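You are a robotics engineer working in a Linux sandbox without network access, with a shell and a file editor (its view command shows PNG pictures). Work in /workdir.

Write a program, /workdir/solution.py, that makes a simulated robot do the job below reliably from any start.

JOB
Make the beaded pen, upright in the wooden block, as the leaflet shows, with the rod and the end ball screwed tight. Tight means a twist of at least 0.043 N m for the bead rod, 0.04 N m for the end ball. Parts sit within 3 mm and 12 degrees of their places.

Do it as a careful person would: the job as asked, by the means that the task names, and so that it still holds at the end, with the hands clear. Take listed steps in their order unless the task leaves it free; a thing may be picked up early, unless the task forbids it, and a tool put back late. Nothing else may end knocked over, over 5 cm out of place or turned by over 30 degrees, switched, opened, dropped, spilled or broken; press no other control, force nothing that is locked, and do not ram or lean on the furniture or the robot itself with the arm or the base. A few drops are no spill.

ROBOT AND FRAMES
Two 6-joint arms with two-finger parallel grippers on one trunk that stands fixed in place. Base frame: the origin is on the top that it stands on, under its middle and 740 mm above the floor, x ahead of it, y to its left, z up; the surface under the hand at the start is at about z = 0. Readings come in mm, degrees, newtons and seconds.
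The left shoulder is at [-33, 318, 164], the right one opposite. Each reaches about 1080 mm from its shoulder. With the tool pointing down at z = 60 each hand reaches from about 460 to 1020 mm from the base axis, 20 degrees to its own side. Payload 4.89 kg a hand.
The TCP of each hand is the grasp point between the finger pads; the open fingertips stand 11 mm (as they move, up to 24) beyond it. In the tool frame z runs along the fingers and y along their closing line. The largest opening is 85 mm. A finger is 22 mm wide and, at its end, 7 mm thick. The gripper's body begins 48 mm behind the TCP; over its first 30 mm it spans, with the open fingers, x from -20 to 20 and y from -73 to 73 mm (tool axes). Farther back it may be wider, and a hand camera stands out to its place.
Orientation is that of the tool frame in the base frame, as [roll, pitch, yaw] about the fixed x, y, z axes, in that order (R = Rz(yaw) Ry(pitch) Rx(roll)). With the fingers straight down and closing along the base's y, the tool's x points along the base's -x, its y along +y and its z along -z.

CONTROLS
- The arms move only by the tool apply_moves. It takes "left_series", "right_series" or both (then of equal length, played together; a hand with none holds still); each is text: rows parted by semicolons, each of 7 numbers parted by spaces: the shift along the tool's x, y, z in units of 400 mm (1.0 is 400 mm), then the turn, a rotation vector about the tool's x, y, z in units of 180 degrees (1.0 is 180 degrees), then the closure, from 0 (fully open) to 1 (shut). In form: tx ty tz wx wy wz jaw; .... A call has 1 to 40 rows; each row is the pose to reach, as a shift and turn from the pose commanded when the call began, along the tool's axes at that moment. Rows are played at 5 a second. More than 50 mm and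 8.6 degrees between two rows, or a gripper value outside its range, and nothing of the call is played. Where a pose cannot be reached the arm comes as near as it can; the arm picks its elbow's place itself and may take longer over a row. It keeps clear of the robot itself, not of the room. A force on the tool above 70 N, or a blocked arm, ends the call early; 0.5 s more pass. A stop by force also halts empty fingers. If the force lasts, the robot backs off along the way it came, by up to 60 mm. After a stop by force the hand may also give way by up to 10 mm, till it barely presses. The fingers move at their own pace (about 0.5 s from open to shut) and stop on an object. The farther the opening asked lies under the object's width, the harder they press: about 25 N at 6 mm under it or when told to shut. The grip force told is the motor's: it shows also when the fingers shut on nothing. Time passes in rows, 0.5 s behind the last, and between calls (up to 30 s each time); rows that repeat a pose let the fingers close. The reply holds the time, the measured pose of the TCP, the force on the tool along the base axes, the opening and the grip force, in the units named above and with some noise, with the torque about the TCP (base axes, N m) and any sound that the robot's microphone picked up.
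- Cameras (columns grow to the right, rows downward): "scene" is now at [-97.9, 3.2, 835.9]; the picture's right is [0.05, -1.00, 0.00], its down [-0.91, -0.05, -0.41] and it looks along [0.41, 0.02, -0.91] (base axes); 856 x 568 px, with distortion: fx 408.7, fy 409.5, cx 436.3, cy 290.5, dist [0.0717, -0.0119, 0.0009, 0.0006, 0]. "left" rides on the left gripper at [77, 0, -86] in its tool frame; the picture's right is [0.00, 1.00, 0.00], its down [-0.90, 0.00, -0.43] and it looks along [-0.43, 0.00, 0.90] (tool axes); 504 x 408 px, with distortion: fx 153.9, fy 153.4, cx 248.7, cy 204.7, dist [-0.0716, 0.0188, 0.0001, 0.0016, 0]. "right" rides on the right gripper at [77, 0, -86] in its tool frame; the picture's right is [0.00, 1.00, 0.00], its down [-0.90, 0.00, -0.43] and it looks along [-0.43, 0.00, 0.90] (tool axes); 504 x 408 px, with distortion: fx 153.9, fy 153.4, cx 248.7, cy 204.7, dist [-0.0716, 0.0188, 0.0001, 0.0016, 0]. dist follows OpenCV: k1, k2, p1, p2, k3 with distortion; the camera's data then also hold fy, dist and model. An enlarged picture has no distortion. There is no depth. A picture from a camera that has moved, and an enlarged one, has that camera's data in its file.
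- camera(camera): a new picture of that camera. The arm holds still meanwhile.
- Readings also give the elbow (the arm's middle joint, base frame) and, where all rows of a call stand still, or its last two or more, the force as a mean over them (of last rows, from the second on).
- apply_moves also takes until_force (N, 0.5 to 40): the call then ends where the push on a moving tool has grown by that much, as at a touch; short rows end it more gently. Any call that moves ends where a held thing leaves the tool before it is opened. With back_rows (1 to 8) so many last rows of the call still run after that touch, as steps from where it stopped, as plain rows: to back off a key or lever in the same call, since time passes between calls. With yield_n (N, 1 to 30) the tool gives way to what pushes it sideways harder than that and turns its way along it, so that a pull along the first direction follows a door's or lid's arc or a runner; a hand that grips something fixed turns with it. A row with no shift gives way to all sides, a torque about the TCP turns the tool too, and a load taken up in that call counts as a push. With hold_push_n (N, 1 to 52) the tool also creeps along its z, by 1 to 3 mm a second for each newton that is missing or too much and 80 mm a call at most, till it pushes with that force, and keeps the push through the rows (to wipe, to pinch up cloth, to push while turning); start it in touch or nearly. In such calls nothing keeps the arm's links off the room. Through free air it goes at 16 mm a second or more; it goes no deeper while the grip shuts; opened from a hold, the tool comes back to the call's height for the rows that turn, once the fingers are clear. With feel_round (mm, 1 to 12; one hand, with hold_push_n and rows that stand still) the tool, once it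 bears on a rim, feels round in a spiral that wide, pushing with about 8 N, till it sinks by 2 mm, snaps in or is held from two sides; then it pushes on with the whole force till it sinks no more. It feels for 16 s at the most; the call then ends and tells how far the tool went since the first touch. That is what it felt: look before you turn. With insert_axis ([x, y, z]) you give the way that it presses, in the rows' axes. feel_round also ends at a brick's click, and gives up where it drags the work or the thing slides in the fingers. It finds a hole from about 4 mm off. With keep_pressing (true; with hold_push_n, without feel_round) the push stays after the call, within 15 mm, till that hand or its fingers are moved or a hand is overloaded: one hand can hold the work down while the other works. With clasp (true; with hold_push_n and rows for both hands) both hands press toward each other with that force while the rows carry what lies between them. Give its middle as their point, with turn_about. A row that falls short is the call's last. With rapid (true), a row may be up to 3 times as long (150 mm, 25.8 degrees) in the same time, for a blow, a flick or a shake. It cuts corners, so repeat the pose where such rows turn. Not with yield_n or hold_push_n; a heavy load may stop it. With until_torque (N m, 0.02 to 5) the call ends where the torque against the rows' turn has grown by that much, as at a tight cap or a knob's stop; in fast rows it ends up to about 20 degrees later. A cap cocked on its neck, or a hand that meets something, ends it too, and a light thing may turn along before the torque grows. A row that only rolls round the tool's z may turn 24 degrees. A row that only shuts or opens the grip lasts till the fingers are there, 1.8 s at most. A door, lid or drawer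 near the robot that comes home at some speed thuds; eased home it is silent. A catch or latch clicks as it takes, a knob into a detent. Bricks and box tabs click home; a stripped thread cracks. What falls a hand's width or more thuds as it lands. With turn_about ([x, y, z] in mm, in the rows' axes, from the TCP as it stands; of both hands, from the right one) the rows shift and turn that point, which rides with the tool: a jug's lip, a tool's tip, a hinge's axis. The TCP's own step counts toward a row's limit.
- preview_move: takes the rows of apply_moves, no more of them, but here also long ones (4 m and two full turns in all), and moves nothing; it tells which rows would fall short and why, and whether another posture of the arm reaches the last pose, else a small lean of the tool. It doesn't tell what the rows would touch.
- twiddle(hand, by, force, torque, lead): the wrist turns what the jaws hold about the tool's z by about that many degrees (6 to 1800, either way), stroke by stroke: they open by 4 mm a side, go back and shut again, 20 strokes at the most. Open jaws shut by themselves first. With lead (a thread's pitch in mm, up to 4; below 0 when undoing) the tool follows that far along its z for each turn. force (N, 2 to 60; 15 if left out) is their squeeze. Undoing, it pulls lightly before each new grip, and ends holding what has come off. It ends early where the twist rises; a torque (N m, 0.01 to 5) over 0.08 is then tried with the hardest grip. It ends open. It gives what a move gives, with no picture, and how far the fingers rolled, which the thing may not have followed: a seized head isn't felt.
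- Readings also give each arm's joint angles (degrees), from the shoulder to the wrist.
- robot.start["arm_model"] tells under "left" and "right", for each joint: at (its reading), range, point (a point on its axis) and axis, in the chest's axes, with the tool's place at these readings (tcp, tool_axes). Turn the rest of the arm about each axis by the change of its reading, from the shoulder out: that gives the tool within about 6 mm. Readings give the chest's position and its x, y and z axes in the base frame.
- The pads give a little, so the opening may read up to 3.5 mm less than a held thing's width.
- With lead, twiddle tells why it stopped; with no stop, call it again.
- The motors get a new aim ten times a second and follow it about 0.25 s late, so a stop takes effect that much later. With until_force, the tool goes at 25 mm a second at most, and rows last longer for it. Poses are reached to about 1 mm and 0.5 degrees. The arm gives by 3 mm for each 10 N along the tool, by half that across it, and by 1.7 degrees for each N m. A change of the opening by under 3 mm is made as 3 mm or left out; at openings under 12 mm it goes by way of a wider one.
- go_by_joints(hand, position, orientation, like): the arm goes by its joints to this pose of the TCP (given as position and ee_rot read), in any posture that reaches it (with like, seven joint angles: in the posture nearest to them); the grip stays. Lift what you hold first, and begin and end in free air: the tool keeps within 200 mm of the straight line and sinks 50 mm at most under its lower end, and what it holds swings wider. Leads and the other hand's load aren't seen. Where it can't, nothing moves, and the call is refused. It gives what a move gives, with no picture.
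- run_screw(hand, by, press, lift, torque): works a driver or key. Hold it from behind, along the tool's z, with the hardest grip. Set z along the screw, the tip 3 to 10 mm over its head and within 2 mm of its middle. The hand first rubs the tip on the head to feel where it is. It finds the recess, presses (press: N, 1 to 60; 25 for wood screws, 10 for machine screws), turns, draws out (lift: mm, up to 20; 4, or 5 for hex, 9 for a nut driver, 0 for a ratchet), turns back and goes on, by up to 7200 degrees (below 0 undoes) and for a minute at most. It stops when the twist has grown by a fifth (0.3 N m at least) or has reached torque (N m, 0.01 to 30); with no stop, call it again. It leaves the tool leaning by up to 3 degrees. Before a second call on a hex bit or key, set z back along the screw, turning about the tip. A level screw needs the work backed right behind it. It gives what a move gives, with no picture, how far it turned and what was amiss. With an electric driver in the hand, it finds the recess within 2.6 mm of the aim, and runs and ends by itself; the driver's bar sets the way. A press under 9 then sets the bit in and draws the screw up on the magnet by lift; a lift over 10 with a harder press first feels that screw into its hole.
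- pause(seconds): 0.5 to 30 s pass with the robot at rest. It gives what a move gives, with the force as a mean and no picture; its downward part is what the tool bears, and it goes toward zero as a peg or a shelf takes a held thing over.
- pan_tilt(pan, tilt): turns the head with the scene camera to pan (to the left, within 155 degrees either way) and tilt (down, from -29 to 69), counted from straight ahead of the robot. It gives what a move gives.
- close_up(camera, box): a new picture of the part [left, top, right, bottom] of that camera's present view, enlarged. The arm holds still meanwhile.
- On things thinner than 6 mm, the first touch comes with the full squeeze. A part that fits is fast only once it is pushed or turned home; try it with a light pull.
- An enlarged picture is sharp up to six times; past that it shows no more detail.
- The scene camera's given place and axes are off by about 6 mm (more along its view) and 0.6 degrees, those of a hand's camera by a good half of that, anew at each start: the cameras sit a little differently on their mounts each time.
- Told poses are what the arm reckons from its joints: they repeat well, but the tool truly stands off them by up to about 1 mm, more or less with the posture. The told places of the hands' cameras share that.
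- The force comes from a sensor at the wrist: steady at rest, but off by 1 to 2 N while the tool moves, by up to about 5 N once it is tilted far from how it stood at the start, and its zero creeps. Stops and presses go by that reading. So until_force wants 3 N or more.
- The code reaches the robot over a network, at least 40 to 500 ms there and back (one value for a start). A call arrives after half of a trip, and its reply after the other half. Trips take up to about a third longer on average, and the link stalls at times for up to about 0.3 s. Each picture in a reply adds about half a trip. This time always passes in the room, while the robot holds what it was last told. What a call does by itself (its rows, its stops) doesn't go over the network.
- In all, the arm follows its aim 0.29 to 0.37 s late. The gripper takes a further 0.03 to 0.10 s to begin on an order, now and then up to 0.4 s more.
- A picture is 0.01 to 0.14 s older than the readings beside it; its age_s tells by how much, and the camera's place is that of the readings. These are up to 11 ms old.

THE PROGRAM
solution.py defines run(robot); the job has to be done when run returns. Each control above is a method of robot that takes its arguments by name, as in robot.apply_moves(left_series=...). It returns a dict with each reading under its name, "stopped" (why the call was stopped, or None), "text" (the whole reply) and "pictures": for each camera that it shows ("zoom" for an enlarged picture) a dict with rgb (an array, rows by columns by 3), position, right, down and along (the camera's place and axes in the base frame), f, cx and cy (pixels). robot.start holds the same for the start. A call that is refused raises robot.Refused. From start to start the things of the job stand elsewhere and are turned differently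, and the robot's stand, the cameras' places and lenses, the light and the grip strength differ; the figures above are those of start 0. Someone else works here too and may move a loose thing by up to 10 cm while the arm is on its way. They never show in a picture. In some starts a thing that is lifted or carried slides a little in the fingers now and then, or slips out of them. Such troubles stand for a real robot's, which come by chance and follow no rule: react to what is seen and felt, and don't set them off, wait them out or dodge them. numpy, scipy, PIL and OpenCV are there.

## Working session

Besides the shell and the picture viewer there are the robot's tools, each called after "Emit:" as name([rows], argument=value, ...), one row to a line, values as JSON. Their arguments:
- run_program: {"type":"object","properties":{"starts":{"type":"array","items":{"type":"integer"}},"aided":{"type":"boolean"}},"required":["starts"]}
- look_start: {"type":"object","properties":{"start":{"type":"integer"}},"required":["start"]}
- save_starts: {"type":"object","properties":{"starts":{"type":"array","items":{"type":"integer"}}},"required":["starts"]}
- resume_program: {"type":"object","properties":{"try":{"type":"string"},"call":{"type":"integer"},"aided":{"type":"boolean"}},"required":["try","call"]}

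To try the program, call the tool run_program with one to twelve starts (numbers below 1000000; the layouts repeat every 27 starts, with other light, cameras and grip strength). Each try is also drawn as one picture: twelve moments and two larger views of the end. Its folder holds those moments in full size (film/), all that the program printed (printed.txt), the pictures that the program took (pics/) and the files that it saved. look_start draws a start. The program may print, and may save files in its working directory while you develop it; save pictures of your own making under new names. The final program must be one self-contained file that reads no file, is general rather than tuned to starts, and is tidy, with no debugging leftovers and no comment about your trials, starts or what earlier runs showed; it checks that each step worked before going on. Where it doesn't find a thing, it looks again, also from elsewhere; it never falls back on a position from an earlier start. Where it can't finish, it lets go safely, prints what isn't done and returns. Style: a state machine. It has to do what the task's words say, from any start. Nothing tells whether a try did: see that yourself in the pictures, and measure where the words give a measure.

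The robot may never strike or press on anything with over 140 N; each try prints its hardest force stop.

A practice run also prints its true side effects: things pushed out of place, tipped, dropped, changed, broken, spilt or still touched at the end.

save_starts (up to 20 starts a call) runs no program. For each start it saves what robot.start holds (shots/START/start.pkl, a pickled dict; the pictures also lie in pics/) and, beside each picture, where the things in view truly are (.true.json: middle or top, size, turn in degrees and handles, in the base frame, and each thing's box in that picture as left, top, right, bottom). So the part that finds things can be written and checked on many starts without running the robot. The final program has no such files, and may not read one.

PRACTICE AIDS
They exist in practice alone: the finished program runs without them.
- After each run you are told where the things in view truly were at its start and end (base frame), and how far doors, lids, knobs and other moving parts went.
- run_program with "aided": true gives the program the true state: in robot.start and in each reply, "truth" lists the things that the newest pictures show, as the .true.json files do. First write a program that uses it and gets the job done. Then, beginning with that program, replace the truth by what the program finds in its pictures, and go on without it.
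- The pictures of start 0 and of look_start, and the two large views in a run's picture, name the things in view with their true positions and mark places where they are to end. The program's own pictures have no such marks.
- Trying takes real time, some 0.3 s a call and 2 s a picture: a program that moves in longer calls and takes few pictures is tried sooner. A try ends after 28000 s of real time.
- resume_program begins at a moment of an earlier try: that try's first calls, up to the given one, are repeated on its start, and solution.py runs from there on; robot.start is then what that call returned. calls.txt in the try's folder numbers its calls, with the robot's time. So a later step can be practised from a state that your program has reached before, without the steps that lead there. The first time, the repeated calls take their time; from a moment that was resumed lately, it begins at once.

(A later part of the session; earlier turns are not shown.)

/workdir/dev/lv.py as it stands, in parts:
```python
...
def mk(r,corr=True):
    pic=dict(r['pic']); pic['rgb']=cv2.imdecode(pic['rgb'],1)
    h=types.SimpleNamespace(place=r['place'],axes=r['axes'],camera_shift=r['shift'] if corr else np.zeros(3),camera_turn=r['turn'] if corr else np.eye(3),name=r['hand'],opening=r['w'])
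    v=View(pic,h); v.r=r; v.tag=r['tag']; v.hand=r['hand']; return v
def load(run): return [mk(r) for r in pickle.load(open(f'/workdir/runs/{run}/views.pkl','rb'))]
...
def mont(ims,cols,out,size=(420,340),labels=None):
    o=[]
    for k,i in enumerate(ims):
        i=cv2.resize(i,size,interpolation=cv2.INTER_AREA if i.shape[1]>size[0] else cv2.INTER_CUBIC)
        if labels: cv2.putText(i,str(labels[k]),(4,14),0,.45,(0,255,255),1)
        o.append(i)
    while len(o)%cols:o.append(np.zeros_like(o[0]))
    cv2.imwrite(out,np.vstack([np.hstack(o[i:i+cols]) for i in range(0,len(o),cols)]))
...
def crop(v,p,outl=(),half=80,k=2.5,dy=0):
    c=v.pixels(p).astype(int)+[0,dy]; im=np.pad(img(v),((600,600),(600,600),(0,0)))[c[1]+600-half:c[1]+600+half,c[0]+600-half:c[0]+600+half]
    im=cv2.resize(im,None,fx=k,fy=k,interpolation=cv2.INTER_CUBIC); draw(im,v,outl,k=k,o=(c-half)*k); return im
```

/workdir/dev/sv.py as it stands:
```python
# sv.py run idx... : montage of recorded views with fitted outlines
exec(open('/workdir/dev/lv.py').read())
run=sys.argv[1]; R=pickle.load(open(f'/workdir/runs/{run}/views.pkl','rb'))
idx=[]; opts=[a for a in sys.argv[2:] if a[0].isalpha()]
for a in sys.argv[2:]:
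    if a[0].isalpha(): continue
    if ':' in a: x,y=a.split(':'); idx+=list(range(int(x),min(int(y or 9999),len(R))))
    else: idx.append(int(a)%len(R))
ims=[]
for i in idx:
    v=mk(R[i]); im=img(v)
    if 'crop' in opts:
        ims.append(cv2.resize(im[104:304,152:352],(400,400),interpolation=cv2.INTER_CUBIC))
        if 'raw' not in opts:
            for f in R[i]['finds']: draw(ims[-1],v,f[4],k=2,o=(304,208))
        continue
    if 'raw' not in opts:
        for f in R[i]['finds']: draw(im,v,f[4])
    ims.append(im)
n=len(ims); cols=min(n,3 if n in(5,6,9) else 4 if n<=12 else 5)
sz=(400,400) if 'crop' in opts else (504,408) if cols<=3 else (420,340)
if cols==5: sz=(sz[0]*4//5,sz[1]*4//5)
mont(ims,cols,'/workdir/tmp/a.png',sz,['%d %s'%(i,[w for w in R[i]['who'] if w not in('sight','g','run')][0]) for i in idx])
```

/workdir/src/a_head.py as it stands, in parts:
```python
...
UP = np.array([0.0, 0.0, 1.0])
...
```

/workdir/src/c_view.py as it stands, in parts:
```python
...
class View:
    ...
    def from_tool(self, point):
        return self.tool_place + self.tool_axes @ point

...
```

```bash
cd /workdir && sed -n 141,400p runs/031_start3/log.txt | grep -v tint | cut -c1-230; cat runs/031_start3/printed.txt | tail -30
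```

```text
[216] stock (0, 55) pink bead 0 [ 365.7  -148.43   31.  ] #56
[217] stock (52, -55) pink bead 0 [ 252.92 -192.81   31.  ] #57
[218] stock (52, 0) pink bead 0.801 [ 307.27 -196.34   31.  ] #58
[219] stock (52, 55) gold spacer 0.739 [ 362.17 -200.15   28.  ] #59
[219] == pick 410.8
[220] grip 150.0 0 29.4
[222] pick pink bead [314.77 -92.49  31.  ] [ 0.18 -0.19 -0.  ] 0.864 #60
[224] pick pink bead [314.68 -92.5   31.  ] [-0.09 -0.01  0.  ] 0.759 #61
[227] gripped 11.9 45.2 [0.3 0.3 0.7]
[229] == thread_bead 430.2
[230] grip 135.3 0 30.0
[234] sight rod's tip [278.47  19.85 172.  ] [2.47 1.85 0.  ] 0.666 #64
[234] held [-1.56 -0.06 17.48] [-0.45 -0.58 17.48] 0.471
[236] sight rod's tip [278.47  19.91 172.  ] [-0.    0.05  0.  ] 0.709 #65
[236] held [-1.54 -0.   17.48] [-0.45 -0.58 17.48] 0.472
[238] thread False [ 0.6  0.4 -0.2]
[240] thread False [-0.2 -0.1 -0.4]
[243] sight pink bead [279.03  20.44 101.  ] [0.57 0.54 0.  ] 0.645 #67
[243] [('wooden p', [278.0, 19.0, 23.0], -89.0, 0), ('pink bea', [279.0, 20.0, 100.0], -95.0, 0), ('pink bea', [307.0, -196.0, 31.0], -94.0, 0), ('bead rod', [278.0, 19.0, 124.0], -136.0, 0)]
[243] == locate 450.1
[243] == pick 450.1
[244] grip 125.6 0 30.0
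[247] pick gold spacer [260.06 -88.4   28.  ] [ 0.44 -0.04  0.  ] 0.669 #68
[249] pick gold spacer [259.78 -88.75  28.  ] [-0.28 -0.36  0.  ] 0.675 #69
[252] gripped 11.2 44.9 [0.2 0.3 0.9]
[254] == thread_bead 467.3
[255] grip 135.3 0 30.0
[259] sight rod's tip [278.51  19.91 172.  ] [2.51 1.91 0.  ] 0.656 #72
[259] held [-0.03  0.14 18.35] [ 0.14 -0.6  18.35] 0.483
[261] sight rod's tip [278.55  20.04 172.  ] [0.03 0.14 0.  ] 0.674 #73
[261] held [ 0.05  0.17 18.35] [ 0.14 -0.6  18.35] 0.491
[263] thread False [-0.4  0.3  0. ]
[265] thread False [ 0.3 -0.8  0.2]
[268] sight gold spacer [278.94  19.83 108.  ] [ 0.4  -0.21  0.  ] 0.521 #75
[268] [('wooden p', [278.0, 19.0, 23.0], -89.0, 0), ('gold spa', [362.0, -200.0, 28.0], -94.0, 0), ('gold spa', [279.0, 19.0, 108.0], -89.0, 0), ('bead rod', [278.0, 19.0, 124.0], -136.0, 0)]
[268] == locate 487.1
[268] == pick 487.1
[269] grip 122.3 0 30.0
[272] pick white bead [ 256.17 -140.46   32.  ] [ 0.22 -0.15  0.  ] 0.893 #76
[274] pick white bead [ 256.12 -140.5    32.  ] [-0.05 -0.04  0.  ] 0.819 #77
[277] gripped 13.7 44.8 [-0.2  0.1  1.2]
[279] == thread_bead 504.7
[280] grip 135.3 0 30.0
[284] sight rod's tip [278.43  19.98 172.  ] [2.43 1.98 0.  ] 0.638 #80
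[284] held [ 0.69 -0.02 17.81] [ 0.67 -0.09 17.81] 0.599
[286] sight rod's tip [278.39  19.83 172.  ] [-0.04 -0.15  0.  ] 0.674 #81
[286] held [ 0.65  0.03 17.81] [ 0.67 -0.09 17.81] 0.579
[288] thread False [-0.1  0.3  0.9]
[290] thread False [ 0.6 -0.1  0.3]
[293] sight white bead [278.79  20.06 116.  ] [0.41 0.23 0.  ] 0.707 #83
[293] [('wooden p', [278.0, 19.0, 23.0], -89.0, 0), ('white be', [278.0, 20.0, 116.0], -87.0, 0), ('bead rod', [278.0, 19.0, 124.0], -136.0, 0)]
[293] == locate 524.9
[293] == pick 524.9
[294] grip 126.5 0 30.0
[297] pick teal bead [ 310.71 -144.15   34.  ] [-0.18  0.2   0.  ] 0.758 #84
[299] pick teal bead [ 310.84 -144.2    34.  ] [ 0.13 -0.05 -0.  ] 0.634 #85
[302] gripped 16.9 44.8 [-0.1  1.   0.5]
[304] == thread_bead 542.3
[305] grip 135.3 0 30.0
[309] sight rod's tip [278.41  19.98 172.  ] [2.41 1.98 0.  ] 0.663 #88
[309] held [ 0.34  0.21 17.53] [ 0.37  0.07 17.53] 0.526
[311] sight rod's tip [278.41  19.98 172.  ] [0. 0. 0.] 0.659 #89
[311] held [ 0.29  0.14 17.53] [ 0.37  0.07 17.53] 0.531
[313] thread False [-0.3  0.  -0.2]
[315]   STOP apply_moves stopped in row 9 (left hand): the force on the tool changed by as much as was asked; the c [278.4, 18.9, 148.3] [0.2, -0.6, 1.2]
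[315] thread True [ 0.2 -0.6  1.2]
[318] sight teal bead [279.07  19.68 130.  ] [ 0.66 -0.3   0.  ] 0.638 #91
[318] [('wooden p', [278.0, 19.0, 23.0], -89.0, 0), ('big teal', [279.0, 19.0, 130.0], -86.0, 0), ('bead rod', [278.0, 19.0, 124.0], -136.0, 0)]
[318] == locate 563.0
[318] == pick 563.0
[319] grip 143.8 0 29.7
[322] pick yellow bead [369.7  -96.51  32.  ] [ 0.09 -0.21  0.  ] 0.862 #92
[324] pick yellow bead [369.62 -96.35  32.  ] [-0.08  0.16  0.  ] 0.773 #93
[327] gripped 14.0 45.1 [0.4 0.8 1.5]
[329] == thread_bead 580.7
[330] grip 135.3 0 30.0
[334] sight rod's tip [278.55  20.03 172.  ] [2.55 2.03 0.  ] 0.642 #96
[334] held [ 0.45  0.24 17.32] [-0.1  -0.74 17.32] 0.592
[336] sight rod's tip [278.25  19.97 172.  ] [-0.3  -0.06  0.  ] 0.677 #97
[336] held [ 0.51  0.29 17.32] [-0.1  -0.74 17.32] 0.591
[338] thread False [ 0.1 -0.9  0.3]
[340] thread False [-0.6 -0.6 -0.7]
[343] sight yellow bead [277.95  19.75 144.  ] [-0.3  -0.22  0.  ] 0.669 #99
[343] [('wooden p', [278.0, 19.0, 23.0], -89.0, 0), ('yellow b', [278.0, 19.0, 145.0], -95.0, 0), ('bead rod', [278.0, 19.0, 124.0], -136.0, 0)]
[343] == locate 599.4
[343] == pick 599.4
[344] grip 127.2 0 30.0
[347] pick gold spacer [ 362.1  -199.78   28.  ] [-0.07  0.37  0.  ] 0.81 #100
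[349] pick gold spacer [ 362.32 -200.11   28.  ] [ 0.22 -0.33  0.  ] 0.685 #101
[352] gripped 11.2 45.1 [-0.3  0.1  0.9]
[354] == thread_bead 617.3
[355] grip 135.3 0 30.0
[359] sight rod's tip [278.59  19.97 172.  ] [2.59 1.97 0.  ] 0.652 #104
[359] held [-0.18  0.17 18.76] [ 0.22 -0.02 18.76] 0.499
[361] sight rod's tip [278.48  19.77 172.  ] [-0.11 -0.2   0.  ] 0.677 #105
[361] held [-0.14  0.11 18.76] [ 0.22 -0.02 18.76] 0.51
[363] thread False [-0.5  0.3  1.4]
[365] thread False [0.1 0.2 1.1]
[368] sight gold spacer [278.68  19.31 152.  ] [ 0.2  -0.45  0.  ] 0.557 #107
[368] [('wooden p', [278.0, 19.0, 23.0], -89.0, 0), ('gold spa', [278.0, 19.0, 153.0], -88.0, 0), ('gold spa', [279.0, 19.0, 108.0], -89.0, 0), ('bead rod', [278.0, 19.0, 124.0], -136.0, 0)]
[368] == locate 635.4
[368] == pick 635.4
[369] grip 123.5 0 30.0
[372] pick pink bead [ 307.44 -196.38   31.  ] [ 0.17 -0.04  0.  ] 0 #108
[372] TROUBLE the pink bead is not where it should be
[372] == recover 639.5
[375] board 0.26 [  57. -351.] 2.5 0.0613
[375] board 0.602 [339. 261.] 75.0 -0.648
[375] board 0.63 [ 309. -144.] 85.0 -0.00455
[375] layout {'block': (array([276.,  18.,   0.]), 0.0), 'parts': (array([339., 261.,   0.]), np.float64(255.0)), 'beads': (array([ 309., -144.,    0.]), np.float64(265.0))}
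[375] [('pink bea', [279.0, 20.0, 100.0], -95.0, 0), ('pink bea', [307.0, -196.0, 31.0], -94.0, 0)]
[375] == locate 643.6
[377] board 0.264 [  60. -354.] 0 0.0629
[377] board 0.6 [339. 261.] 75.0 -0.647
[377] board 0.629 [ 309. -144.] 85.0 0.00444
[377] layout {'block': (array([276.,  18.,   0.]), 0.0), 'parts': (array([339., 261.,   0.]), np.float64(255.0)), 'beads': (array([ 309., -144.,    0.]), np.float64(85.0))}
[379] stock (-52, -55) gold spacer 0.332 [ 358.98 -197.61   28.  ] #111
[380] stock (-52, 0) pink bead 0.8 [ 307.3  -196.08   31.  ] #112
[381] stock (-52, 55) pink bead 0 [ 253.11 -192.42   31.  ] #113
[382] stock (0, -55) pink bead 0 [ 365.82 -148.09   31.  ] #114
[383] stock (0, 0) pink bead 0 [ 308.54 -140.47   31.  ] #115
[384] stock (0, 55) gold spacer 0.311 [ 256.71 -138.78   28.  ] #116
[385] stock (52, -55) gold spacer 0.362 [367.19 -94.72  28.  ] #117
[386] stock (52, 0) pink bead 0 [311.65 -88.95  31.  ] #118
[387] stock (52, 55) pink bead 0 [260.77 -91.44  31.  ] #119
[387] == pick 652.2
[388] grip 123.5 0 30.0
[390] pick pink bead [ 307.36 -196.37   31.  ] [ 0.06 -0.29  0.  ] 0.755 #120
[392] pick pink bead [ 307.19 -196.15   31.  ] [-0.17  0.22  0.  ] 0.721 #121
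[395] gripped 11.5 44.8 [-0.3  1.3  1.1]
[397] == thread_bead 672.3
[398] grip 135.3 0 30.0
[402] sight rod's tip [278.35  20.03 172.  ] [2.35 2.03 0.  ] 0.604 #124
[402] held [ 0.69  0.12 18.1 ] [ 0.63  0.16 18.1 ] 0.53
[404] sight rod's tip [278.51  19.81 172.  ] [ 0.16 -0.22  0.  ] 0.631 #125
[404] held [ 0.7   0.05 18.1 ] [ 0.63  0.16 18.1 ] 0.51
[406] thread False [0.1 0.1 0.3]
[408] thread False [-0.2 -0.1  0.7]
[411] sight pink bead [278.5   19.17 159.  ] [-0.01 -0.64  0.  ] 0.673 #127
[411] [('wooden p', [278.0, 19.0, 23.0], -89.0, 0), ('pink bea', [279.0, 20.0, 100.0], -95.0, 0), ('pink bea', [278.0, 20.0, 160.0], -84.0, 0), ('bead rod', [278.0, 19.0, 124.0], -136.0, 0)]
[411] == locate 690.1
[420] board 0.267 [306.   0.] 92.5 0.495
[420] board 0.647 [339. 261.] 77.5 -0.713
[420] board 0.718 [ 309. -144.] 85.0 0.00573
[420] layout {'block': (array([276.,  18.,   0.]), 0.0), 'parts': (array([339., 261.,   0.]), np.float64(257.5)), 'beads': (array([ 309., -144.,    0.]), np.float64(85.0))}
[420] == pick 704.7
[421] grip 239.8 0 30.0
[423] pick end ball [288.89 238.17  31.8 ] [1.4 1.6 0. ] 0.758 #129
[425] pick end ball [289.13 238.15  31.8 ] [ 0.24 -0.02  0.  ] 0.876 #130
[428] gripped 11.9 45.2 [-1.1  1.3  0.6]
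[430] == set_ball 724.9
[437] hold 240 [-49, -51, -37, -22, -8, 9, 27, 40, 40, 40, 40, 40, 24, -1000, -1000, -1000]
[442] sight barrel [278.93  20.77  46.  ] [2.93 2.77 0.  ] 0.674 #133
[445] holds 11.9 44.6 [1.5 3.9 0.6]
[451] sight rod's tip [278.41  18.87 172.  ] [2.41 0.87 0.  ] 0.648 #136
[451] held [-0.25 -0.18 18.89] [-0.24 -0.55 18.89] 0.64
[453] sight rod's tip [278.45  18.85 172.  ] [ 0.04 -0.02  0.  ] 0.65 #137
[453] held [-0.24 -0.16 18.89] [-0.24 -0.55 18.89] 0.642
[456]   STOP apply_moves stopped in row 15 (right hand): the force on the tool changed by as much as was asked; the [278.7, 18.9, 192.8] [-1.0, 1.3, 1.1]
[456] ball True [278.75  19.54 173.91] [-1.   1.3  1.1] [('short pe', [278.0, 20.0, 46.0], -116.0, 0), ('bead rod', [278.0, 19.0, 124.0], -137.0, 0), ('end ball', [278.0, 19.0, 175.0], -15.0, 1)]
[457] == screw_ball 775.0
[460] wrench 107.7 0 [-0.7  1.4 -0.4] [('short pe', [278.0, 19.0, 46.0], -116.0, 0), ('bead rod', [278.0, 19.0, 124.0], -137.0, 0), ('end ball', [278.0, 19.0, 174.0], 123.0, 0)]
[466] wrench 107.7 0 [-1.1  1.7  0.3] [('short pe', [278.0, 19.0, 46.0], -116.0, 0), ('bead rod', [278.0, 19.0, 124.0], -137.0, 0), ('end ball', [278.0, 19.0, 174.0], -116.0, 0)]
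[472] wrench 107.7 0 [-1.   1.4  0. ] [('short pe', [278.0, 19.0, 46.0], -116.0, 0), ('bead rod', [278.0, 19.0, 124.0], -137.0, 0), ('end ball', [278.0, 19.0, 174.0], 4.0, 0)]
[478] wrench 107.7 0 [-0.9  1.7  0.1] [('short pe', [278.0, 19.0, 46.0], -116.0, 0), ('bead rod', [278.0, 19.0, 124.0], -137.0, 0), ('end ball', [278.0, 19.0, 173.0], 125.0, 0)]
[482]   STOP apply_moves stopped in row 19 (right hand): the torque grew by the amount asked; the commanded pose is [278.4, 18.8, 190.6] [-0.9, 1.6, 0.2]
[487]    felt [0.19 0.18 0.19 0.18]
[492]    felt [0.03 0.02 0.02 0.02]
[492] wrench 199.2 0.162 [-0.6  1.7  0.1] [('short pe', [278.0, 19.0, 46.0], -116.0, 0), ('bead rod', [278.0, 19.0, 124.0], -137.0, 0), ('end ball', [278.0, 19.0, 173.0], -15.0, 0)]
[494] sight ball [278.65  18.94 172.5 ] [-0.11 -0.6   0.  ] 0.741 #139
[502] == finish 886.5
barrel: in place
cartridge: in place
bead rod: in place
pink bead: in place
gold spacer: in place
white bead: in place
teal bead: in place
yellow bead: in place
gold spacer: in place
pink bead: the pink bead is not where it should be
pink bead: in place
end ball: in place
```

```bash
cd /workdir && python3 dev/sv.py 031_start3 17 18 19 20 21 22 23 24 26 27 28 29 && cp tmp/a.png tmp/b.png && python3 dev/sv.py 031_start3 30 31 32 33 35 36 37 38 39 40 41 49
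```

```text
(no output)
```

View /workdir/tmp/b.png

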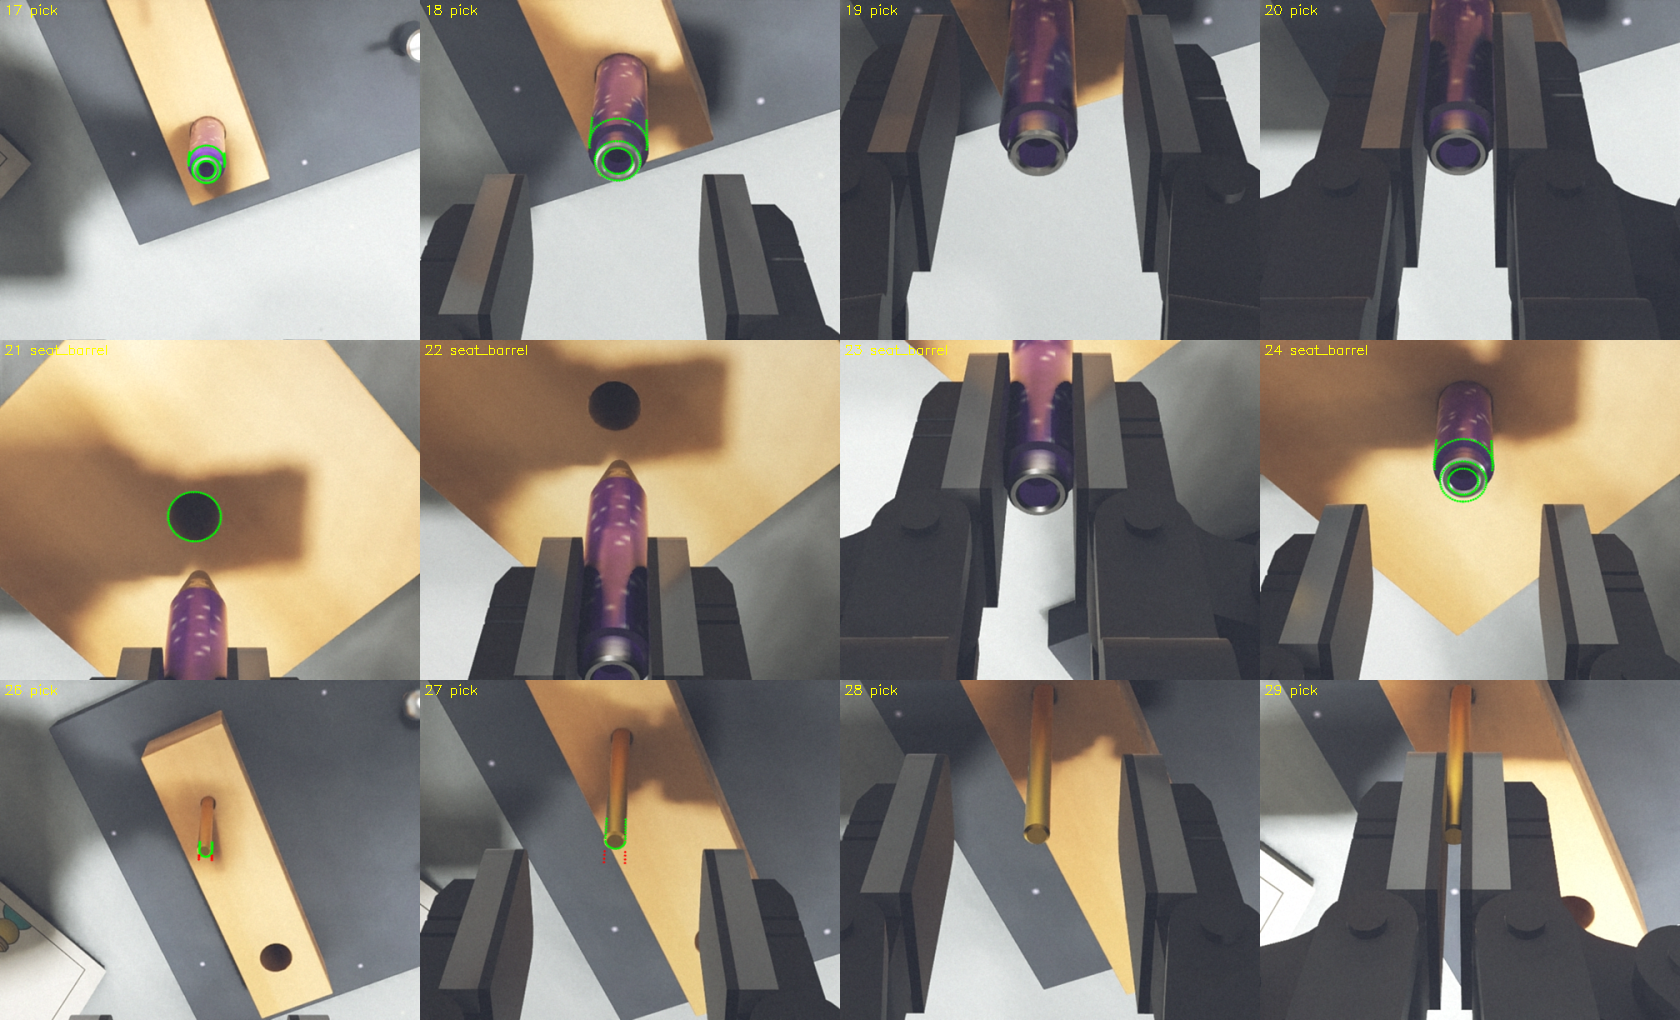

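View /workdir/tmp/a.png

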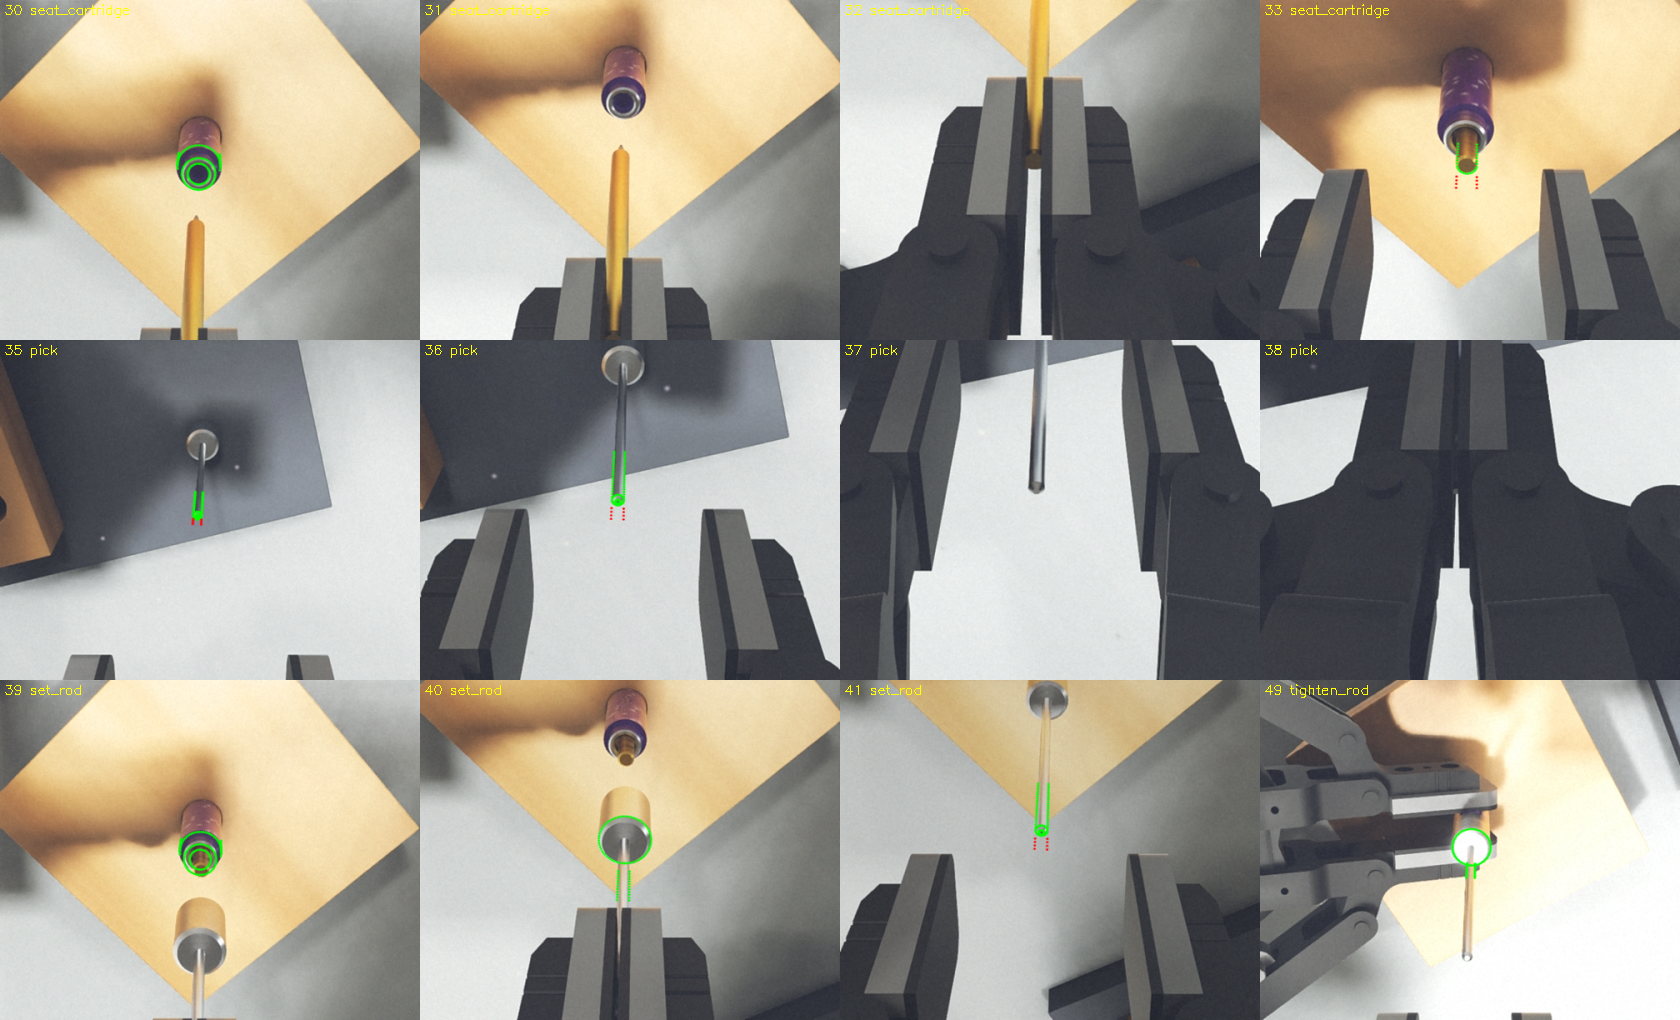

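```bash
cd /workdir && for s in 2 5 13 19; do echo "#### $s"; awk '/== seat_barrel/,/== thread_bead/' runs/031_start$s/log.txt | grep -v "tint\|board\|layout\|stock\|^right_\|^chest pos\|right joints" | head -62 | cut -c1-210 | grep "seat\|tip\|cap\|wrench\|holds\|felt\|tighten\|TROUB\|barrel \[" ; done
```

```text
#### 2
[59] == seat_barrel 121.4
[70] seat [ 1.27 -0.01 -0.31] [0.8 0.  0.8]  0.0, 150.9, 123.7, 89.5, -0.6]
[73]   MOVED short pen barrel [284.  81.  54.] [ 171. -176.   46.] -82.0 1
[73] sight barrel [ 171.31 -176.3    81.  ] [0.7 0.2 0. ] 0.665 #24
[86] == seat_cartridge 176.3
[91] sight barrel [ 171.79 -176.75   81.  ] [0.79 0.25 0.  ] 0.64 #30
[95] seat True [-0.21 -0.13 68.27] [ 0.9 -0.1  1.2]
[116] sight barrel [ 171.65 -176.48   81.  ] [0.65 0.52 0.  ] 0.626 #39
[117] sight rod's cap [ 179.1  -171.41  126.61] [-0.23 -0.63  0.  ] 0.631 #40
[120] seat True [ 0.53 -0.14  2.08] [ 0.5 -0.7  0.4]
[123] sight rod's tip [ 167.61 -177.19  174.25] [-4.04 -0.71  0.  ] 0.569 #41
[135] sight barrel [ 171.74 -176.2    46.  ] [0.1  0.28 0.  ] 0.754 #42
[138] holds 12.4 36.3 [ 2.  -0.2  5.4]
[143] sight rod's tip [ 169.18 -178.31  174.25] [-2.46 -1.83  0.  ] 0.474 #45
[146] sight rod's tip [ 169.56 -178.55  174.25] [ 0.37 -0.24  0.  ] 0.487 #46
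[146] tip [ 169.37 -178.43  173.81] 0.0135
[179] sight rod's tip [ 169.11 -178.85  172.  ] [-2.53 -2.37  0.  ] 0.487 #47
[182] sight rod's tip [ 169.45 -179.03  172.  ] [ 0.34 -0.18  0.  ] 0.495 #48
[182] tip [ 169.28 -178.94  171.61] 0.0257
[182] == tighten_rod 404.2
[183] sight rod's cap [ 170.51 -178.58   96.  ] [-1.14 -2.1   0.  ] 0.647 #49
[183] tighten 320 [-1000, -1000, -1000, -1000, -1000, -1000, -1000, -1000, -1000, -1000, -1000, -10, -6, -14, -23]
[188] TROUBLE the right hand did not arrive (it fell short)
[215] sight barrel [ 171.18 -176.27   46.  ] [3.18 3.73 0.  ] 0.762 #51
[218] holds 12.4 36.6 [ 2.  -0.3  4.1]
[223] sight rod's tip [ 167.86 -177.94  174.25] [-0.14  2.06  0.  ] 0.509 #54
#### 5
[59] == seat_barrel 116.8
[70] seat [ 0.47 -0.14 -0.55] [ 0.7 -0.6  1.1] , 0.0, 137.8, 132.4, 90.3, 0.5]
[73]   MOVED short pen barrel [314. 132.  54.] [ 252. -100.   46.] -116.0 1
[73] sight barrel [252.7  -99.81  81.  ] [0.32 0.14 0.  ] 0.644 #24
[86] == seat_cartridge 170.9
[91] sight barrel [252.84 -99.72  81.  ] [0.84 2.28 0.  ] 0.646 #30
[95] seat True [-0.18  0.3  63.07] [ 0.5 -0.5 -0.1]
[116] sight barrel [ 252.41 -100.75   81.  ] [0.41 1.25 0.  ] 0.621 #39
[117] sight rod's cap [259.16 -95.54 127.11] [-0.23  0.04  0.  ] 0.594 #40
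[120] seat True [ 0.   -0.27  2.24] [ 0.6 -0.1  1.2]
[123] sight rod's tip [ 256.78 -100.15  174.25] [4.37 0.6  0.  ] 0.398 #41
[135] sight barrel [254.46 -99.45  46.  ] [2.05 1.29 0.  ] 0.68 #42
[138] holds 12.1 25.9 [1.2 5.8 1. ]
[143] sight rod's tip [253.93 -96.58 174.25] [1.52 4.16 0.  ] 0.528 #45
[146] sight rod's tip [255.89 -97.19 174.25] [ 1.97 -0.6   0.  ] 0.646 #46
[146] tip [254.94 -96.87 172.32] 0.208
[179] sight rod's tip [254.02 -95.88 172.  ] [1.61 4.87 0.  ] 0.512 #47
[182] sight rod's tip [256.07 -96.85 172.  ] [ 2.05 -0.98  0.  ] 0.618 #48
[182] tip [255.07 -96.34 169.78] 0.066
[182] == tighten_rod 393.7
[183] sight rod's cap [255.37 -97.94  96.  ] [2.96 2.81 0.  ] 0.555 #49
[183] tighten 270 [-23, -14, -8, -7, -8, -8, -7, -7, -7, -8, -8, -7, -8, -14, -23]
[188] wrench 220.0 0 [0.4 0.2 0.5] [('short pe', [253.0, -100.0, 46.0], -117.0, 2), ('bead rod', [255.0, -98.0, 124.0], -130.0, 2), ('end ball', [216.0, 82.0, 32.0], -103.0, 0)]
[196]    felt [0.08 0.1  0.06 0.08]
[201]    felt [0.04 0.01 0.03 0.02]
[201] wrench 243.6 0.0546 [ 0.4 -0.4  0.3] [('short pe', [254.0, -100.0, 46.0], -117.0, 2), ('bead rod', [255.0, -98.0, 124.0], -130.0, 2), ('end ball', [216.0, 82.0, 32.0], -103.0, 0)]
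[209]    felt [0.11 0.07 0.11 0.08]
[214]    felt [0.06 0.04 0.04 0.04]
[214] wrench 208.0 0.046 [ 0.4 -0.4  0.4] [('short pe', [253.0, -100.0, 46.0], -119.0, 2), ('bead rod', [254.0, -98.0, 124.0], -131.0, 2), ('end ball', [216.0, 82.0, 32.0], -103.0, 0)]
[218] wrench 220.0 0 [ 0.5  0.3 -0.1] [('short pe', [253.0, -100.0, 46.0], -119.0, 2), ('bead rod', [255.0, -97.0, 124.0], -132.0, 2), ('end ball', [216.0, 82.0, 32.0], -103.0, 0)]
#### 13
[59] == seat_barrel 99.7
[71] seat [-2.2  -2.74 -0.92] [ 1.6 -1.5  5.3] 0.43, 0.04, 5.24]
[74]   MOVED short pen barrel [225. 186.  54.] [154. -43.  46.] -92.0 0
[74] sight barrel [154.13 -42.33  81.  ] [-1.49 -2.79  0.  ] 0.506 #24
[87] == seat_cartridge 162.2
[92] sight barrel [153.55 -43.26  81.  ] [0.55 1.74 0.  ] 0.653 #30
[96] seat True [-0.2   0.5  68.95] [ 0.7 -0.1  0.6]
[117] sight barrel [153.72 -43.24  81.  ] [0.72 1.76 0.  ] 0.635 #39
[118] sight rod's cap [158.24 -36.04 127.43] [-0.25  0.36  0.  ] 0.678 #40
[121] seat True [ 0.27 -0.33 -0.26] [ 0.3  0.7 -0.2]
[124] sight rod's tip [154.01 -42.89 174.25] [0.28 0.35 0.  ] 0.716 #41
[136] sight barrel [155.41 -41.33  46.  ] [1.69 1.91 0.  ] 0.705 #42
[139] holds 12.0 43.7 [ 4.4 -1.7 -0.9]
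[144] sight rod's tip [153.83 -42.45 174.25] [0.1  0.79 0.  ] 0.644 #45
[147] sight rod's tip [153.99 -42.67 174.25] [ 0.17 -0.22  0.  ] 0.503 #46
[147] tip [153.91 -42.56 174.02] 0.0513
[180] sight rod's tip [153.77 -42.69 172.  ] [0.05 0.55 0.  ] 0.613 #47
[183] sight rod's tip [155.81 -43.88 172.  ] [ 2.04 -1.19  0.  ] 0.511 #48
[183] tip [154.82 -43.28 169.8 ] 0.000176
[183] == tighten_rod 359.8
[184] sight rod's cap [154.25 -43.02  96.  ] [0.52 0.21 0.  ] 0.632 #49
[184] tighten 270 [-20, -11, -7, -7, -7, -7, -6, -6, -6, -7, -7, -7, -7, -10, -19]
[193]    felt [0.05 0.04 0.03 0.03]
[198]    felt [-0.03 -0.03 -0.02 -0.02]
[198] wrench 240.0 0.0679 [-1.  -0.8 -3. ] [('short pe', [154.0, -43.0, 46.0], -92.0, 0), ('bead rod', [154.0, -43.0, 124.0], -93.0, 0), ('end ball', [150.0, 106.0, 32.0], -83.0, 0)]
[206]    felt [0.09 0.09 0.06 0.06]
[211]    felt [-0.1  -0.09 -0.1  -0.1 ]
[211] wrench 257.0 0.172 [-1.7 -0.9 -3. ] [('short pe', [154.0, -43.0, 46.0], -92.0, 0), ('bead rod', [154.0, -43.0, 124.0], -93.0, 0), ('end ball', [150.0, 106.0, 32.0], -83.0, 0)]
#### 19
[59] == seat_barrel 112.5
[70] seat [-1.5  -1.58  0.02] [-1.9  0.5  7.1] 0.22, -0.04]
[73]   MOVED short pen barrel [373. 133.  54.] [ 295. -114.   46.] -117.0 0
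[73] sight barrel [ 294.3  -115.01   81.  ] [-2.15 -1.54 -0.  ] 0.619 #24
[86] == seat_cartridge 179.2
[91] sight barrel [ 294.43 -114.92   81.  ] [0.43 2.08 0.  ] 0.668 #30
[95] seat True [ 0.62 -0.08 68.8 ] [ 0.8 -0.6  1.3]
[116] sight barrel [ 294.19 -114.84   81.  ] [0.19 2.16 0.  ] 0.689 #39
[117] sight rod's cap [ 301.56 -112.27  127.29] [-0.46 -0.46  0.  ] 0.647 #40
[120] seat True [-0.12 -0.09 -0.38] [ 0.5 -0.3  0.5]
[123] sight rod's tip [ 294.64 -114.79  174.25] [0.45 0.05 0.  ] 0.531 #41
[135] sight barrel [ 296.44 -112.17   46.  ] [2.25 2.67 0.  ] 0.746 #42
[138] holds 12.1 45.4 [-0.6  0.1  2.1]
[143] sight rod's tip [ 293.95 -114.4   174.25] [-0.24  0.44  0.  ] 0.581 #45
[146] sight rod's tip [ 293.97 -114.42  174.25] [ 0.02 -0.02  0.  ] 0.75 #46
[146] tip [ 293.96 -114.41  174.23] 0.00199
[179] sight rod's tip [ 293.84 -114.74  172.  ] [-0.34  0.1   0.  ] 0.545 #47
[182] sight rod's tip [ 293.76 -114.53  172.  ] [-0.09  0.22  0.  ] 0.772 #48
[182] tip [ 293.8  -114.64  172.18] 0.0701
[182] == tighten_rod 397.2
[183] sight rod's cap [ 294.33 -114.62   96.  ] [0.15 0.22 0.  ] 0.602 #49
[183] tighten 270 [-19, -10, -7, -7, -7, -7, -7, -6, -6, -7, -7, -7, -7, -10, -19]
[192]    felt [0.14 0.14 0.17 0.13]
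[197]    felt [0.09 0.09 0.08 0.08]
[197] wrench 256.1 0.0622 [ 1.  -0.7 -0.6] [('short pe', [294.0, -114.0, 46.0], -119.0, 0), ('bead rod', [294.0, -114.0, 124.0], -123.0, 0), ('end ball', [276.0, 82.0, 32.0], -102.0, 0)]
[205]    felt [0.24 0.25 0.21 0.24]
[210]    felt [0.1  0.09 0.1  0.12]
[210] wrench 249.6 0.13 [ 1.7 -0.8  0.1] [('short pe', [294.0, -115.0, 46.0], -119.0, 0), ('bead rod', [294.0, -114.0, 124.0], -128.0, 0), ('end ball', [276.0, 82.0, 32.0], -102.0, 0)]
```

```bash
cd /workdir && grep "calibration\|ball True\|rod's tip" runs/031_start5/log.txt | cut -c1-200; grep -A3 "^\[70\] seat" runs/031_start5/log.txt | head -3; cat > dev/t2.py <<'E'
exec(open('/workdir/dev/lv.py').read())
ims=[];lab=[]
for run,idx in (('031_start5',(41,45,46,47,48)),('031_start13',(41,45,46,47,48)),('031_start2',(41,45,46,47,48))):
    R=pickle.load(open(f'/workdir/runs/{run}/views.pkl','rb'))
    for i in idx:
        v=mk(R[i]); f=R[i]['finds'][0]
        ims.append(crop(v,f[2],f[4],half=50,k=3,dy=-15)); lab.append(f'{run[4:]} {i} {f[3]:.2f}')
mont(ims,5,'tmp/a.png',(300,300),lab)
E
python3 dev/t2.py
```

```text
[22] calibration left [ -0.76  -1.2    3.95  -0.58   0.23   0.06 252.58 -99.74] 0.126
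[46] calibration right [ -0.45   0.18   2.97  -0.38  -0.39   0.24 252.52 -99.79] 0.0797
[123] sight rod's tip [ 256.78 -100.15  174.25] [4.37 0.6  0.  ] 0.398 #41
[143] sight rod's tip [253.93 -96.58 174.25] [1.52 4.16 0.  ] 0.528 #45
[146] sight rod's tip [255.89 -97.19 174.25] [ 1.97 -0.6   0.  ] 0.646 #46
[179] sight rod's tip [254.02 -95.88 172.  ] [1.61 4.87 0.  ] 0.512 #47
[182] sight rod's tip [256.07 -96.85 172.  ] [ 2.05 -0.98  0.  ] 0.618 #48
[280] sight rod's tip [254.96 -97.37 172.  ] [2.96 4.63 0.  ] 0.57 #64
[282] sight rod's tip [255.03 -97.59 172.  ] [ 0.07 -0.22  0.  ] 0.607 #65
[305] sight rod's tip [254.77 -95.26 172.  ] [2.77 6.74 0.  ] 0.603 #72
[307] sight rod's tip [254.66 -95.31 172.  ] [-0.11 -0.05  0.  ] 0.53 #73
[330] sight rod's tip [ 254.11 -100.82  172.  ] [2.11 1.18 0.  ] 0.595 #80
[332] sight rod's tip [ 254.   -100.87  172.  ] [-0.11 -0.05  0.  ] 0.636 #81
[355] sight rod's tip [ 253.91 -100.73  172.  ] [1.91 1.27 0.  ] 0.595 #88
[357] sight rod's tip [ 253.96 -100.82  172.  ] [ 0.05 -0.08  0.  ] 0.617 #89
[380] sight rod's tip [ 253.91 -101.12  172.  ] [1.91 0.88 0.  ] 0.595 #96
[382] sight rod's tip [ 254.   -101.18  172.  ] [ 0.09 -0.06  0.  ] 0.691 #97
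[405] sight rod's tip [ 254.29 -101.36  172.  ] [2.29 0.64 0.  ] 0.658 #104
[407] sight rod's tip [ 253.96 -101.08  172.  ] [-0.33  0.28  0.  ] 0.699 #105
[430] sight rod's tip [ 254.12 -100.96  172.  ] [2.12 1.04 0.  ] 0.602 #112
[432] sight rod's tip [ 253.8  -101.04  172.  ] [-0.32 -0.08  0.  ] 0.689 #113
[479] sight rod's tip [ 254.25 -101.57  172.  ] [ 2.25 -2.57  0.  ] 0.62 #124
[481] sight rod's tip [ 254.12 -101.54  172.  ] [-0.13  0.03  0.  ] 0.593 #125
[484] ball True [ 254.85 -101.88  174.01] [0.1 0.  1.6] [('short pe', [254.0, -101.0, 46.0], -115.0, 0), ('bead rod', [254.0, -101.0, 124.0], -128.0, 1), ('end ball', [254.0, -102.0, 175.0], -11.0, 0)
[70] seat [ 0.47 -0.14 -0.55] [ 0.7 -0.6  1.1] , 0.0, 137.8, 132.4, 90.3, 0.5]
right_elbow: [24.9, -439.0, 586.9]
right joints allow a turn about the tool's z of: [170.0, -170.0]
```

View /workdir/tmp/a.png

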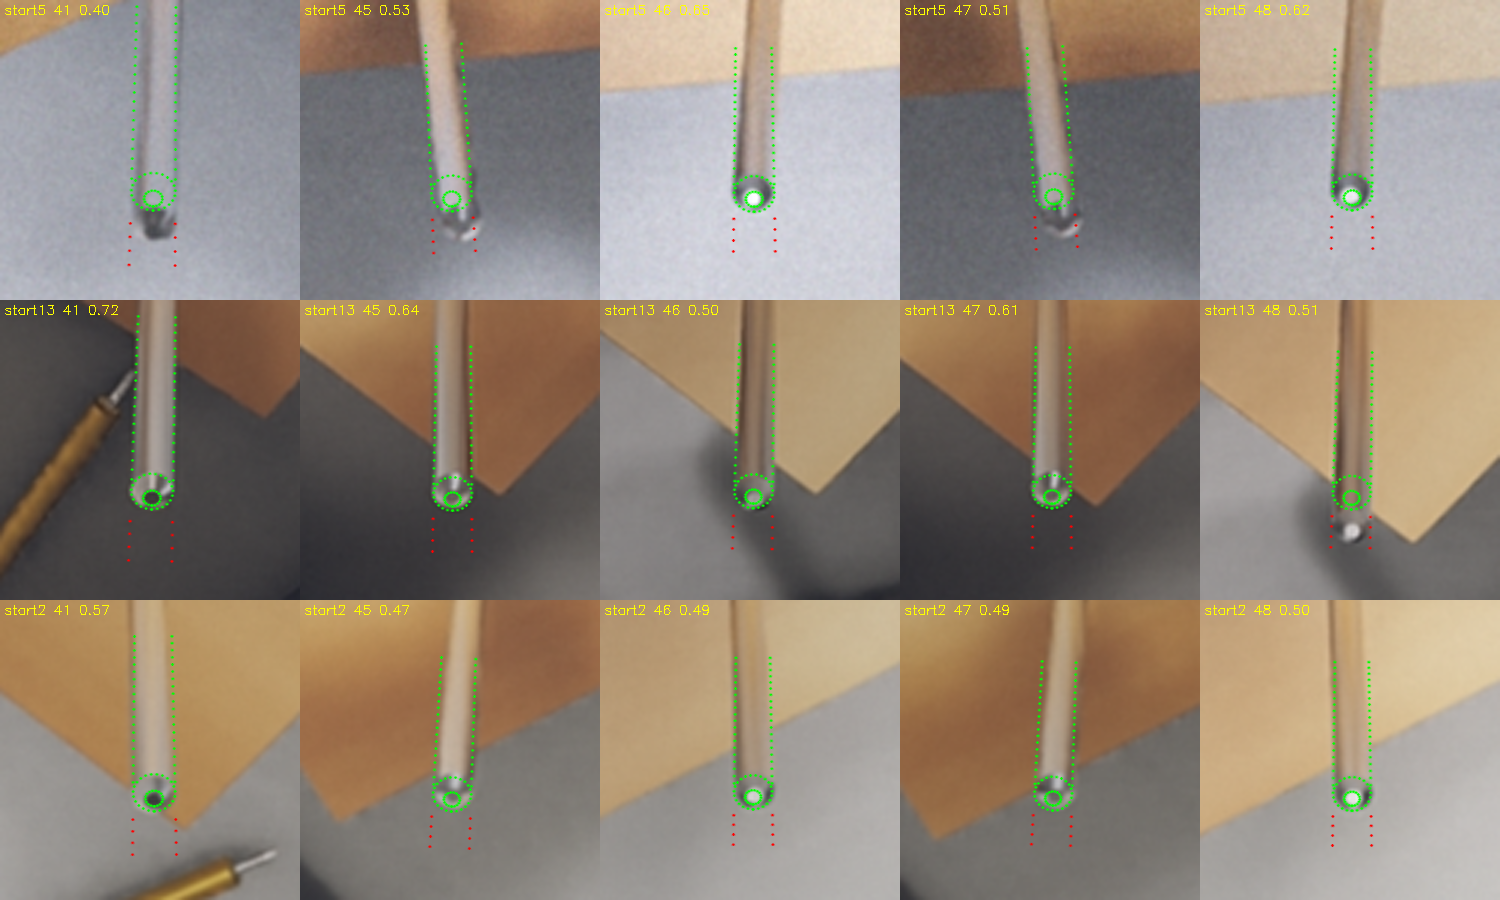

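```bash
cd /workdir && for r in 030_start0 031_start2 031_start3 031_start5 031_start9 031_start13 031_start19 023_start16; do echo "## $r: $(grep 'gripped\|holds' runs/$r/log.txt | awk '{printf "%s/%s ", $3,$4}')"; grep "wrench" runs/$r/log.txt | awk '$4!=0{printf "%s:%s  ", $1,$4}'; echo; done; grep -A60 "== screw_ball" runs/031_start5/log.txt | cut -c1-220 | head -40; tail -5 runs/031_start5/calls.txt
```

```text
## 030_start0: 12.0/25.2 4.3/21.2 2.4/18.9 12.5/24.7 12.0/24.8 11.5/24.8 13.7/24.9 17.5/25.1 13.7/24.5 12.0/24.5 12.0/24.9 11.5/24.9 12.0/24.3 

## 031_start2: 12.0/36.7 4.3/32.9 2.4/30.2 12.4/36.3 12.4/36.6 12.0/37.2 11.5/36.9 13.7/36.9 17.2/37.2 14.4/36.8 12.0/36.4 12.0/36.4 12.0/36.8 12.0/36.5 
[277]:0.11  [553]:0.165  
## 031_start3: 12.2/45.0 4.3/40.7 2.5/37.9 11.9/45.2 11.9/45.2 11.2/44.9 13.7/44.8 16.9/44.8 14.0/45.1 11.2/45.1 11.5/44.8 11.9/45.2 11.9/44.6 
[198]:0.12  [492]:0.162  
## 031_start5: 12.1/26.4 4.3/23.5 2.5/20.9 12.1/25.9 12.1/26.6 11.5/27.1 13.9/27.1 17.1/26.8 13.9/27.1 11.2/26.6 12.1/26.9 12.1/26.9 12.1/26.3 
[201]:0.0546  [214]:0.046  [231]:0.0396  [244]:0.072  [520]:0.0996  
## 031_start9: 11.9/21.0 

## 031_start13: 12.0/43.8 4.0/39.6 2.4/37.8 12.0/43.7 12.0/44.0 12.0/44.2 14.0/43.8 17.6/43.6 13.6/43.6 10.8/44.1 12.0/43.4 11.6/43.8 12.0/44.1 
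[198]:0.0679  [211]:0.172  [487]:0.11  
## 031_start19: 12.1/44.7 4.0/40.5 2.4/38.8 12.1/45.4 11.7/44.3 11.7/45.1 13.2/44.8 16.5/44.9 14.1/44.7 11.2/45.1 11.2/44.8 11.7/44.7 12.1/44.6 
[197]:0.0622  [210]:0.13  [486]:0.157  
## 023_start16: 4.4/18.6 2.3/15.9 12.0/21.8 12.0/22.0 11.7/21.6 14.0/21.9 17.7/22.5 14.3/21.5 11.7/22.1 12.0/21.6 11.7/21.8 12.0/21.9 

[485] == screw_ball 946.7
[488] wrench 97.5 0 [ 0.2 -1.1  0.7] [('short pe', [254.0, -101.0, 46.0], -115.0, 0), ('bead rod', [254.0, -101.0, 124.0], -128.0, 0), ('end ball', [254.0, -101.0, 174.0], 117.0, 0)]
[494] wrench 97.5 0 [ 0.8 -0.9  0.7] [('short pe', [253.0, -100.0, 46.0], -116.0, 0), ('bead rod', [254.0, -101.0, 124.0], -128.0, 0), ('end ball', [254.0, -101.0, 174.0], -123.0, 0)]
[500] wrench 97.5 0 [ 0.4 -0.6  0. ] [('short pe', [253.0, -101.0, 46.0], -116.0, 0), ('bead rod', [254.0, -101.0, 124.0], -129.0, 0), ('end ball', [254.0, -101.0, 174.0], -1.0, 0)]
[506] wrench 97.5 0 [ 0.2 -1.2  0.7] [('short pe', [253.0, -101.0, 46.0], -116.0, 0), ('bead rod', [254.0, -101.0, 124.0], -129.0, 0), ('end ball', [254.0, -101.0, 173.0], 119.0, 0)]
[510]   STOP apply_moves stopped in row 17 (right hand): the torque grew by the amount asked; the commanded pose is [253.7, -102.7, 190.3] [0.0, 0.4, 0.0]
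[515]    felt [0.09 0.09 0.09 0.08]
[520]    felt [-0.01 -0.02 -0.01 -0.01]
[520] wrench 198.2 0.0996 [ 0.3 -0.8  0.5] [('short pe', [254.0, -101.0, 46.0], -116.0, 0), ('bead rod', [254.0, -101.0, 124.0], -129.0, 0), ('end ball', [254.0, -101.0, 173.0], -12.0, 0)]
[522] sight ball [ 254.26 -101.4   172.5 ] [-0.59  0.48  0.  ] 0.699 #127
[530] == finish 1066.0
526 1057.0 s apply_moves
527 1058.7 s apply_moves
528 1060.5 s apply_moves
529 1062.8 s apply_moves
530 1066.0 s apply_moves
```

```bash
cd /workdir && cat > dev/t2.py <<'E'
exec(open('/workdir/dev/lv.py').read())
ims=[];lab=[];ims2=[]
for run in ('031_start3','031_start5','031_start13','031_start2','031_start19','030_start0'):
    R=pickle.load(open(f'/workdir/runs/{run}/views.pkl','rb'))
    ii=[i for i,r in enumerate(R) if 'seat_cartridge' in r['who']]
    v=mk(R[ii[1]]); top=v.from_tool(v.r['held'])
    ims.append(crop(v,top-70*UP,[],half=45,k=3.2,dy=0)); lab.append(f'{run[4:]} {ii[1]}')
    v=mk(R[ii[2]]); top=v.from_tool(v.r['held'])
    im=crop(v,top,[],half=45,k=3.2,dy=0); ims2.append(np.uint8(255*(im/255.)**0.6))
ims3=[]
for run in ('031_start3','031_start5','031_start13','031_start2','031_start19','031_start9'):
    R=pickle.load(open(f'/workdir/runs/{run}/views.pkl','rb'))
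    ii=[i for i,r in enumerate(R) if 'pick' in r['who'] and r['step']==1]
    v=mk(R[ii[0]]); f=v.r['finds'][0]
    ims3.append(crop(v,f[2],f[4],half=45,k=3.2,dy=-15))
mont(ims+ims2+ims3,6,'tmp/a.png',(280,280),lab*3)
E
python3 dev/t2.py
```

```text
(no output)
```

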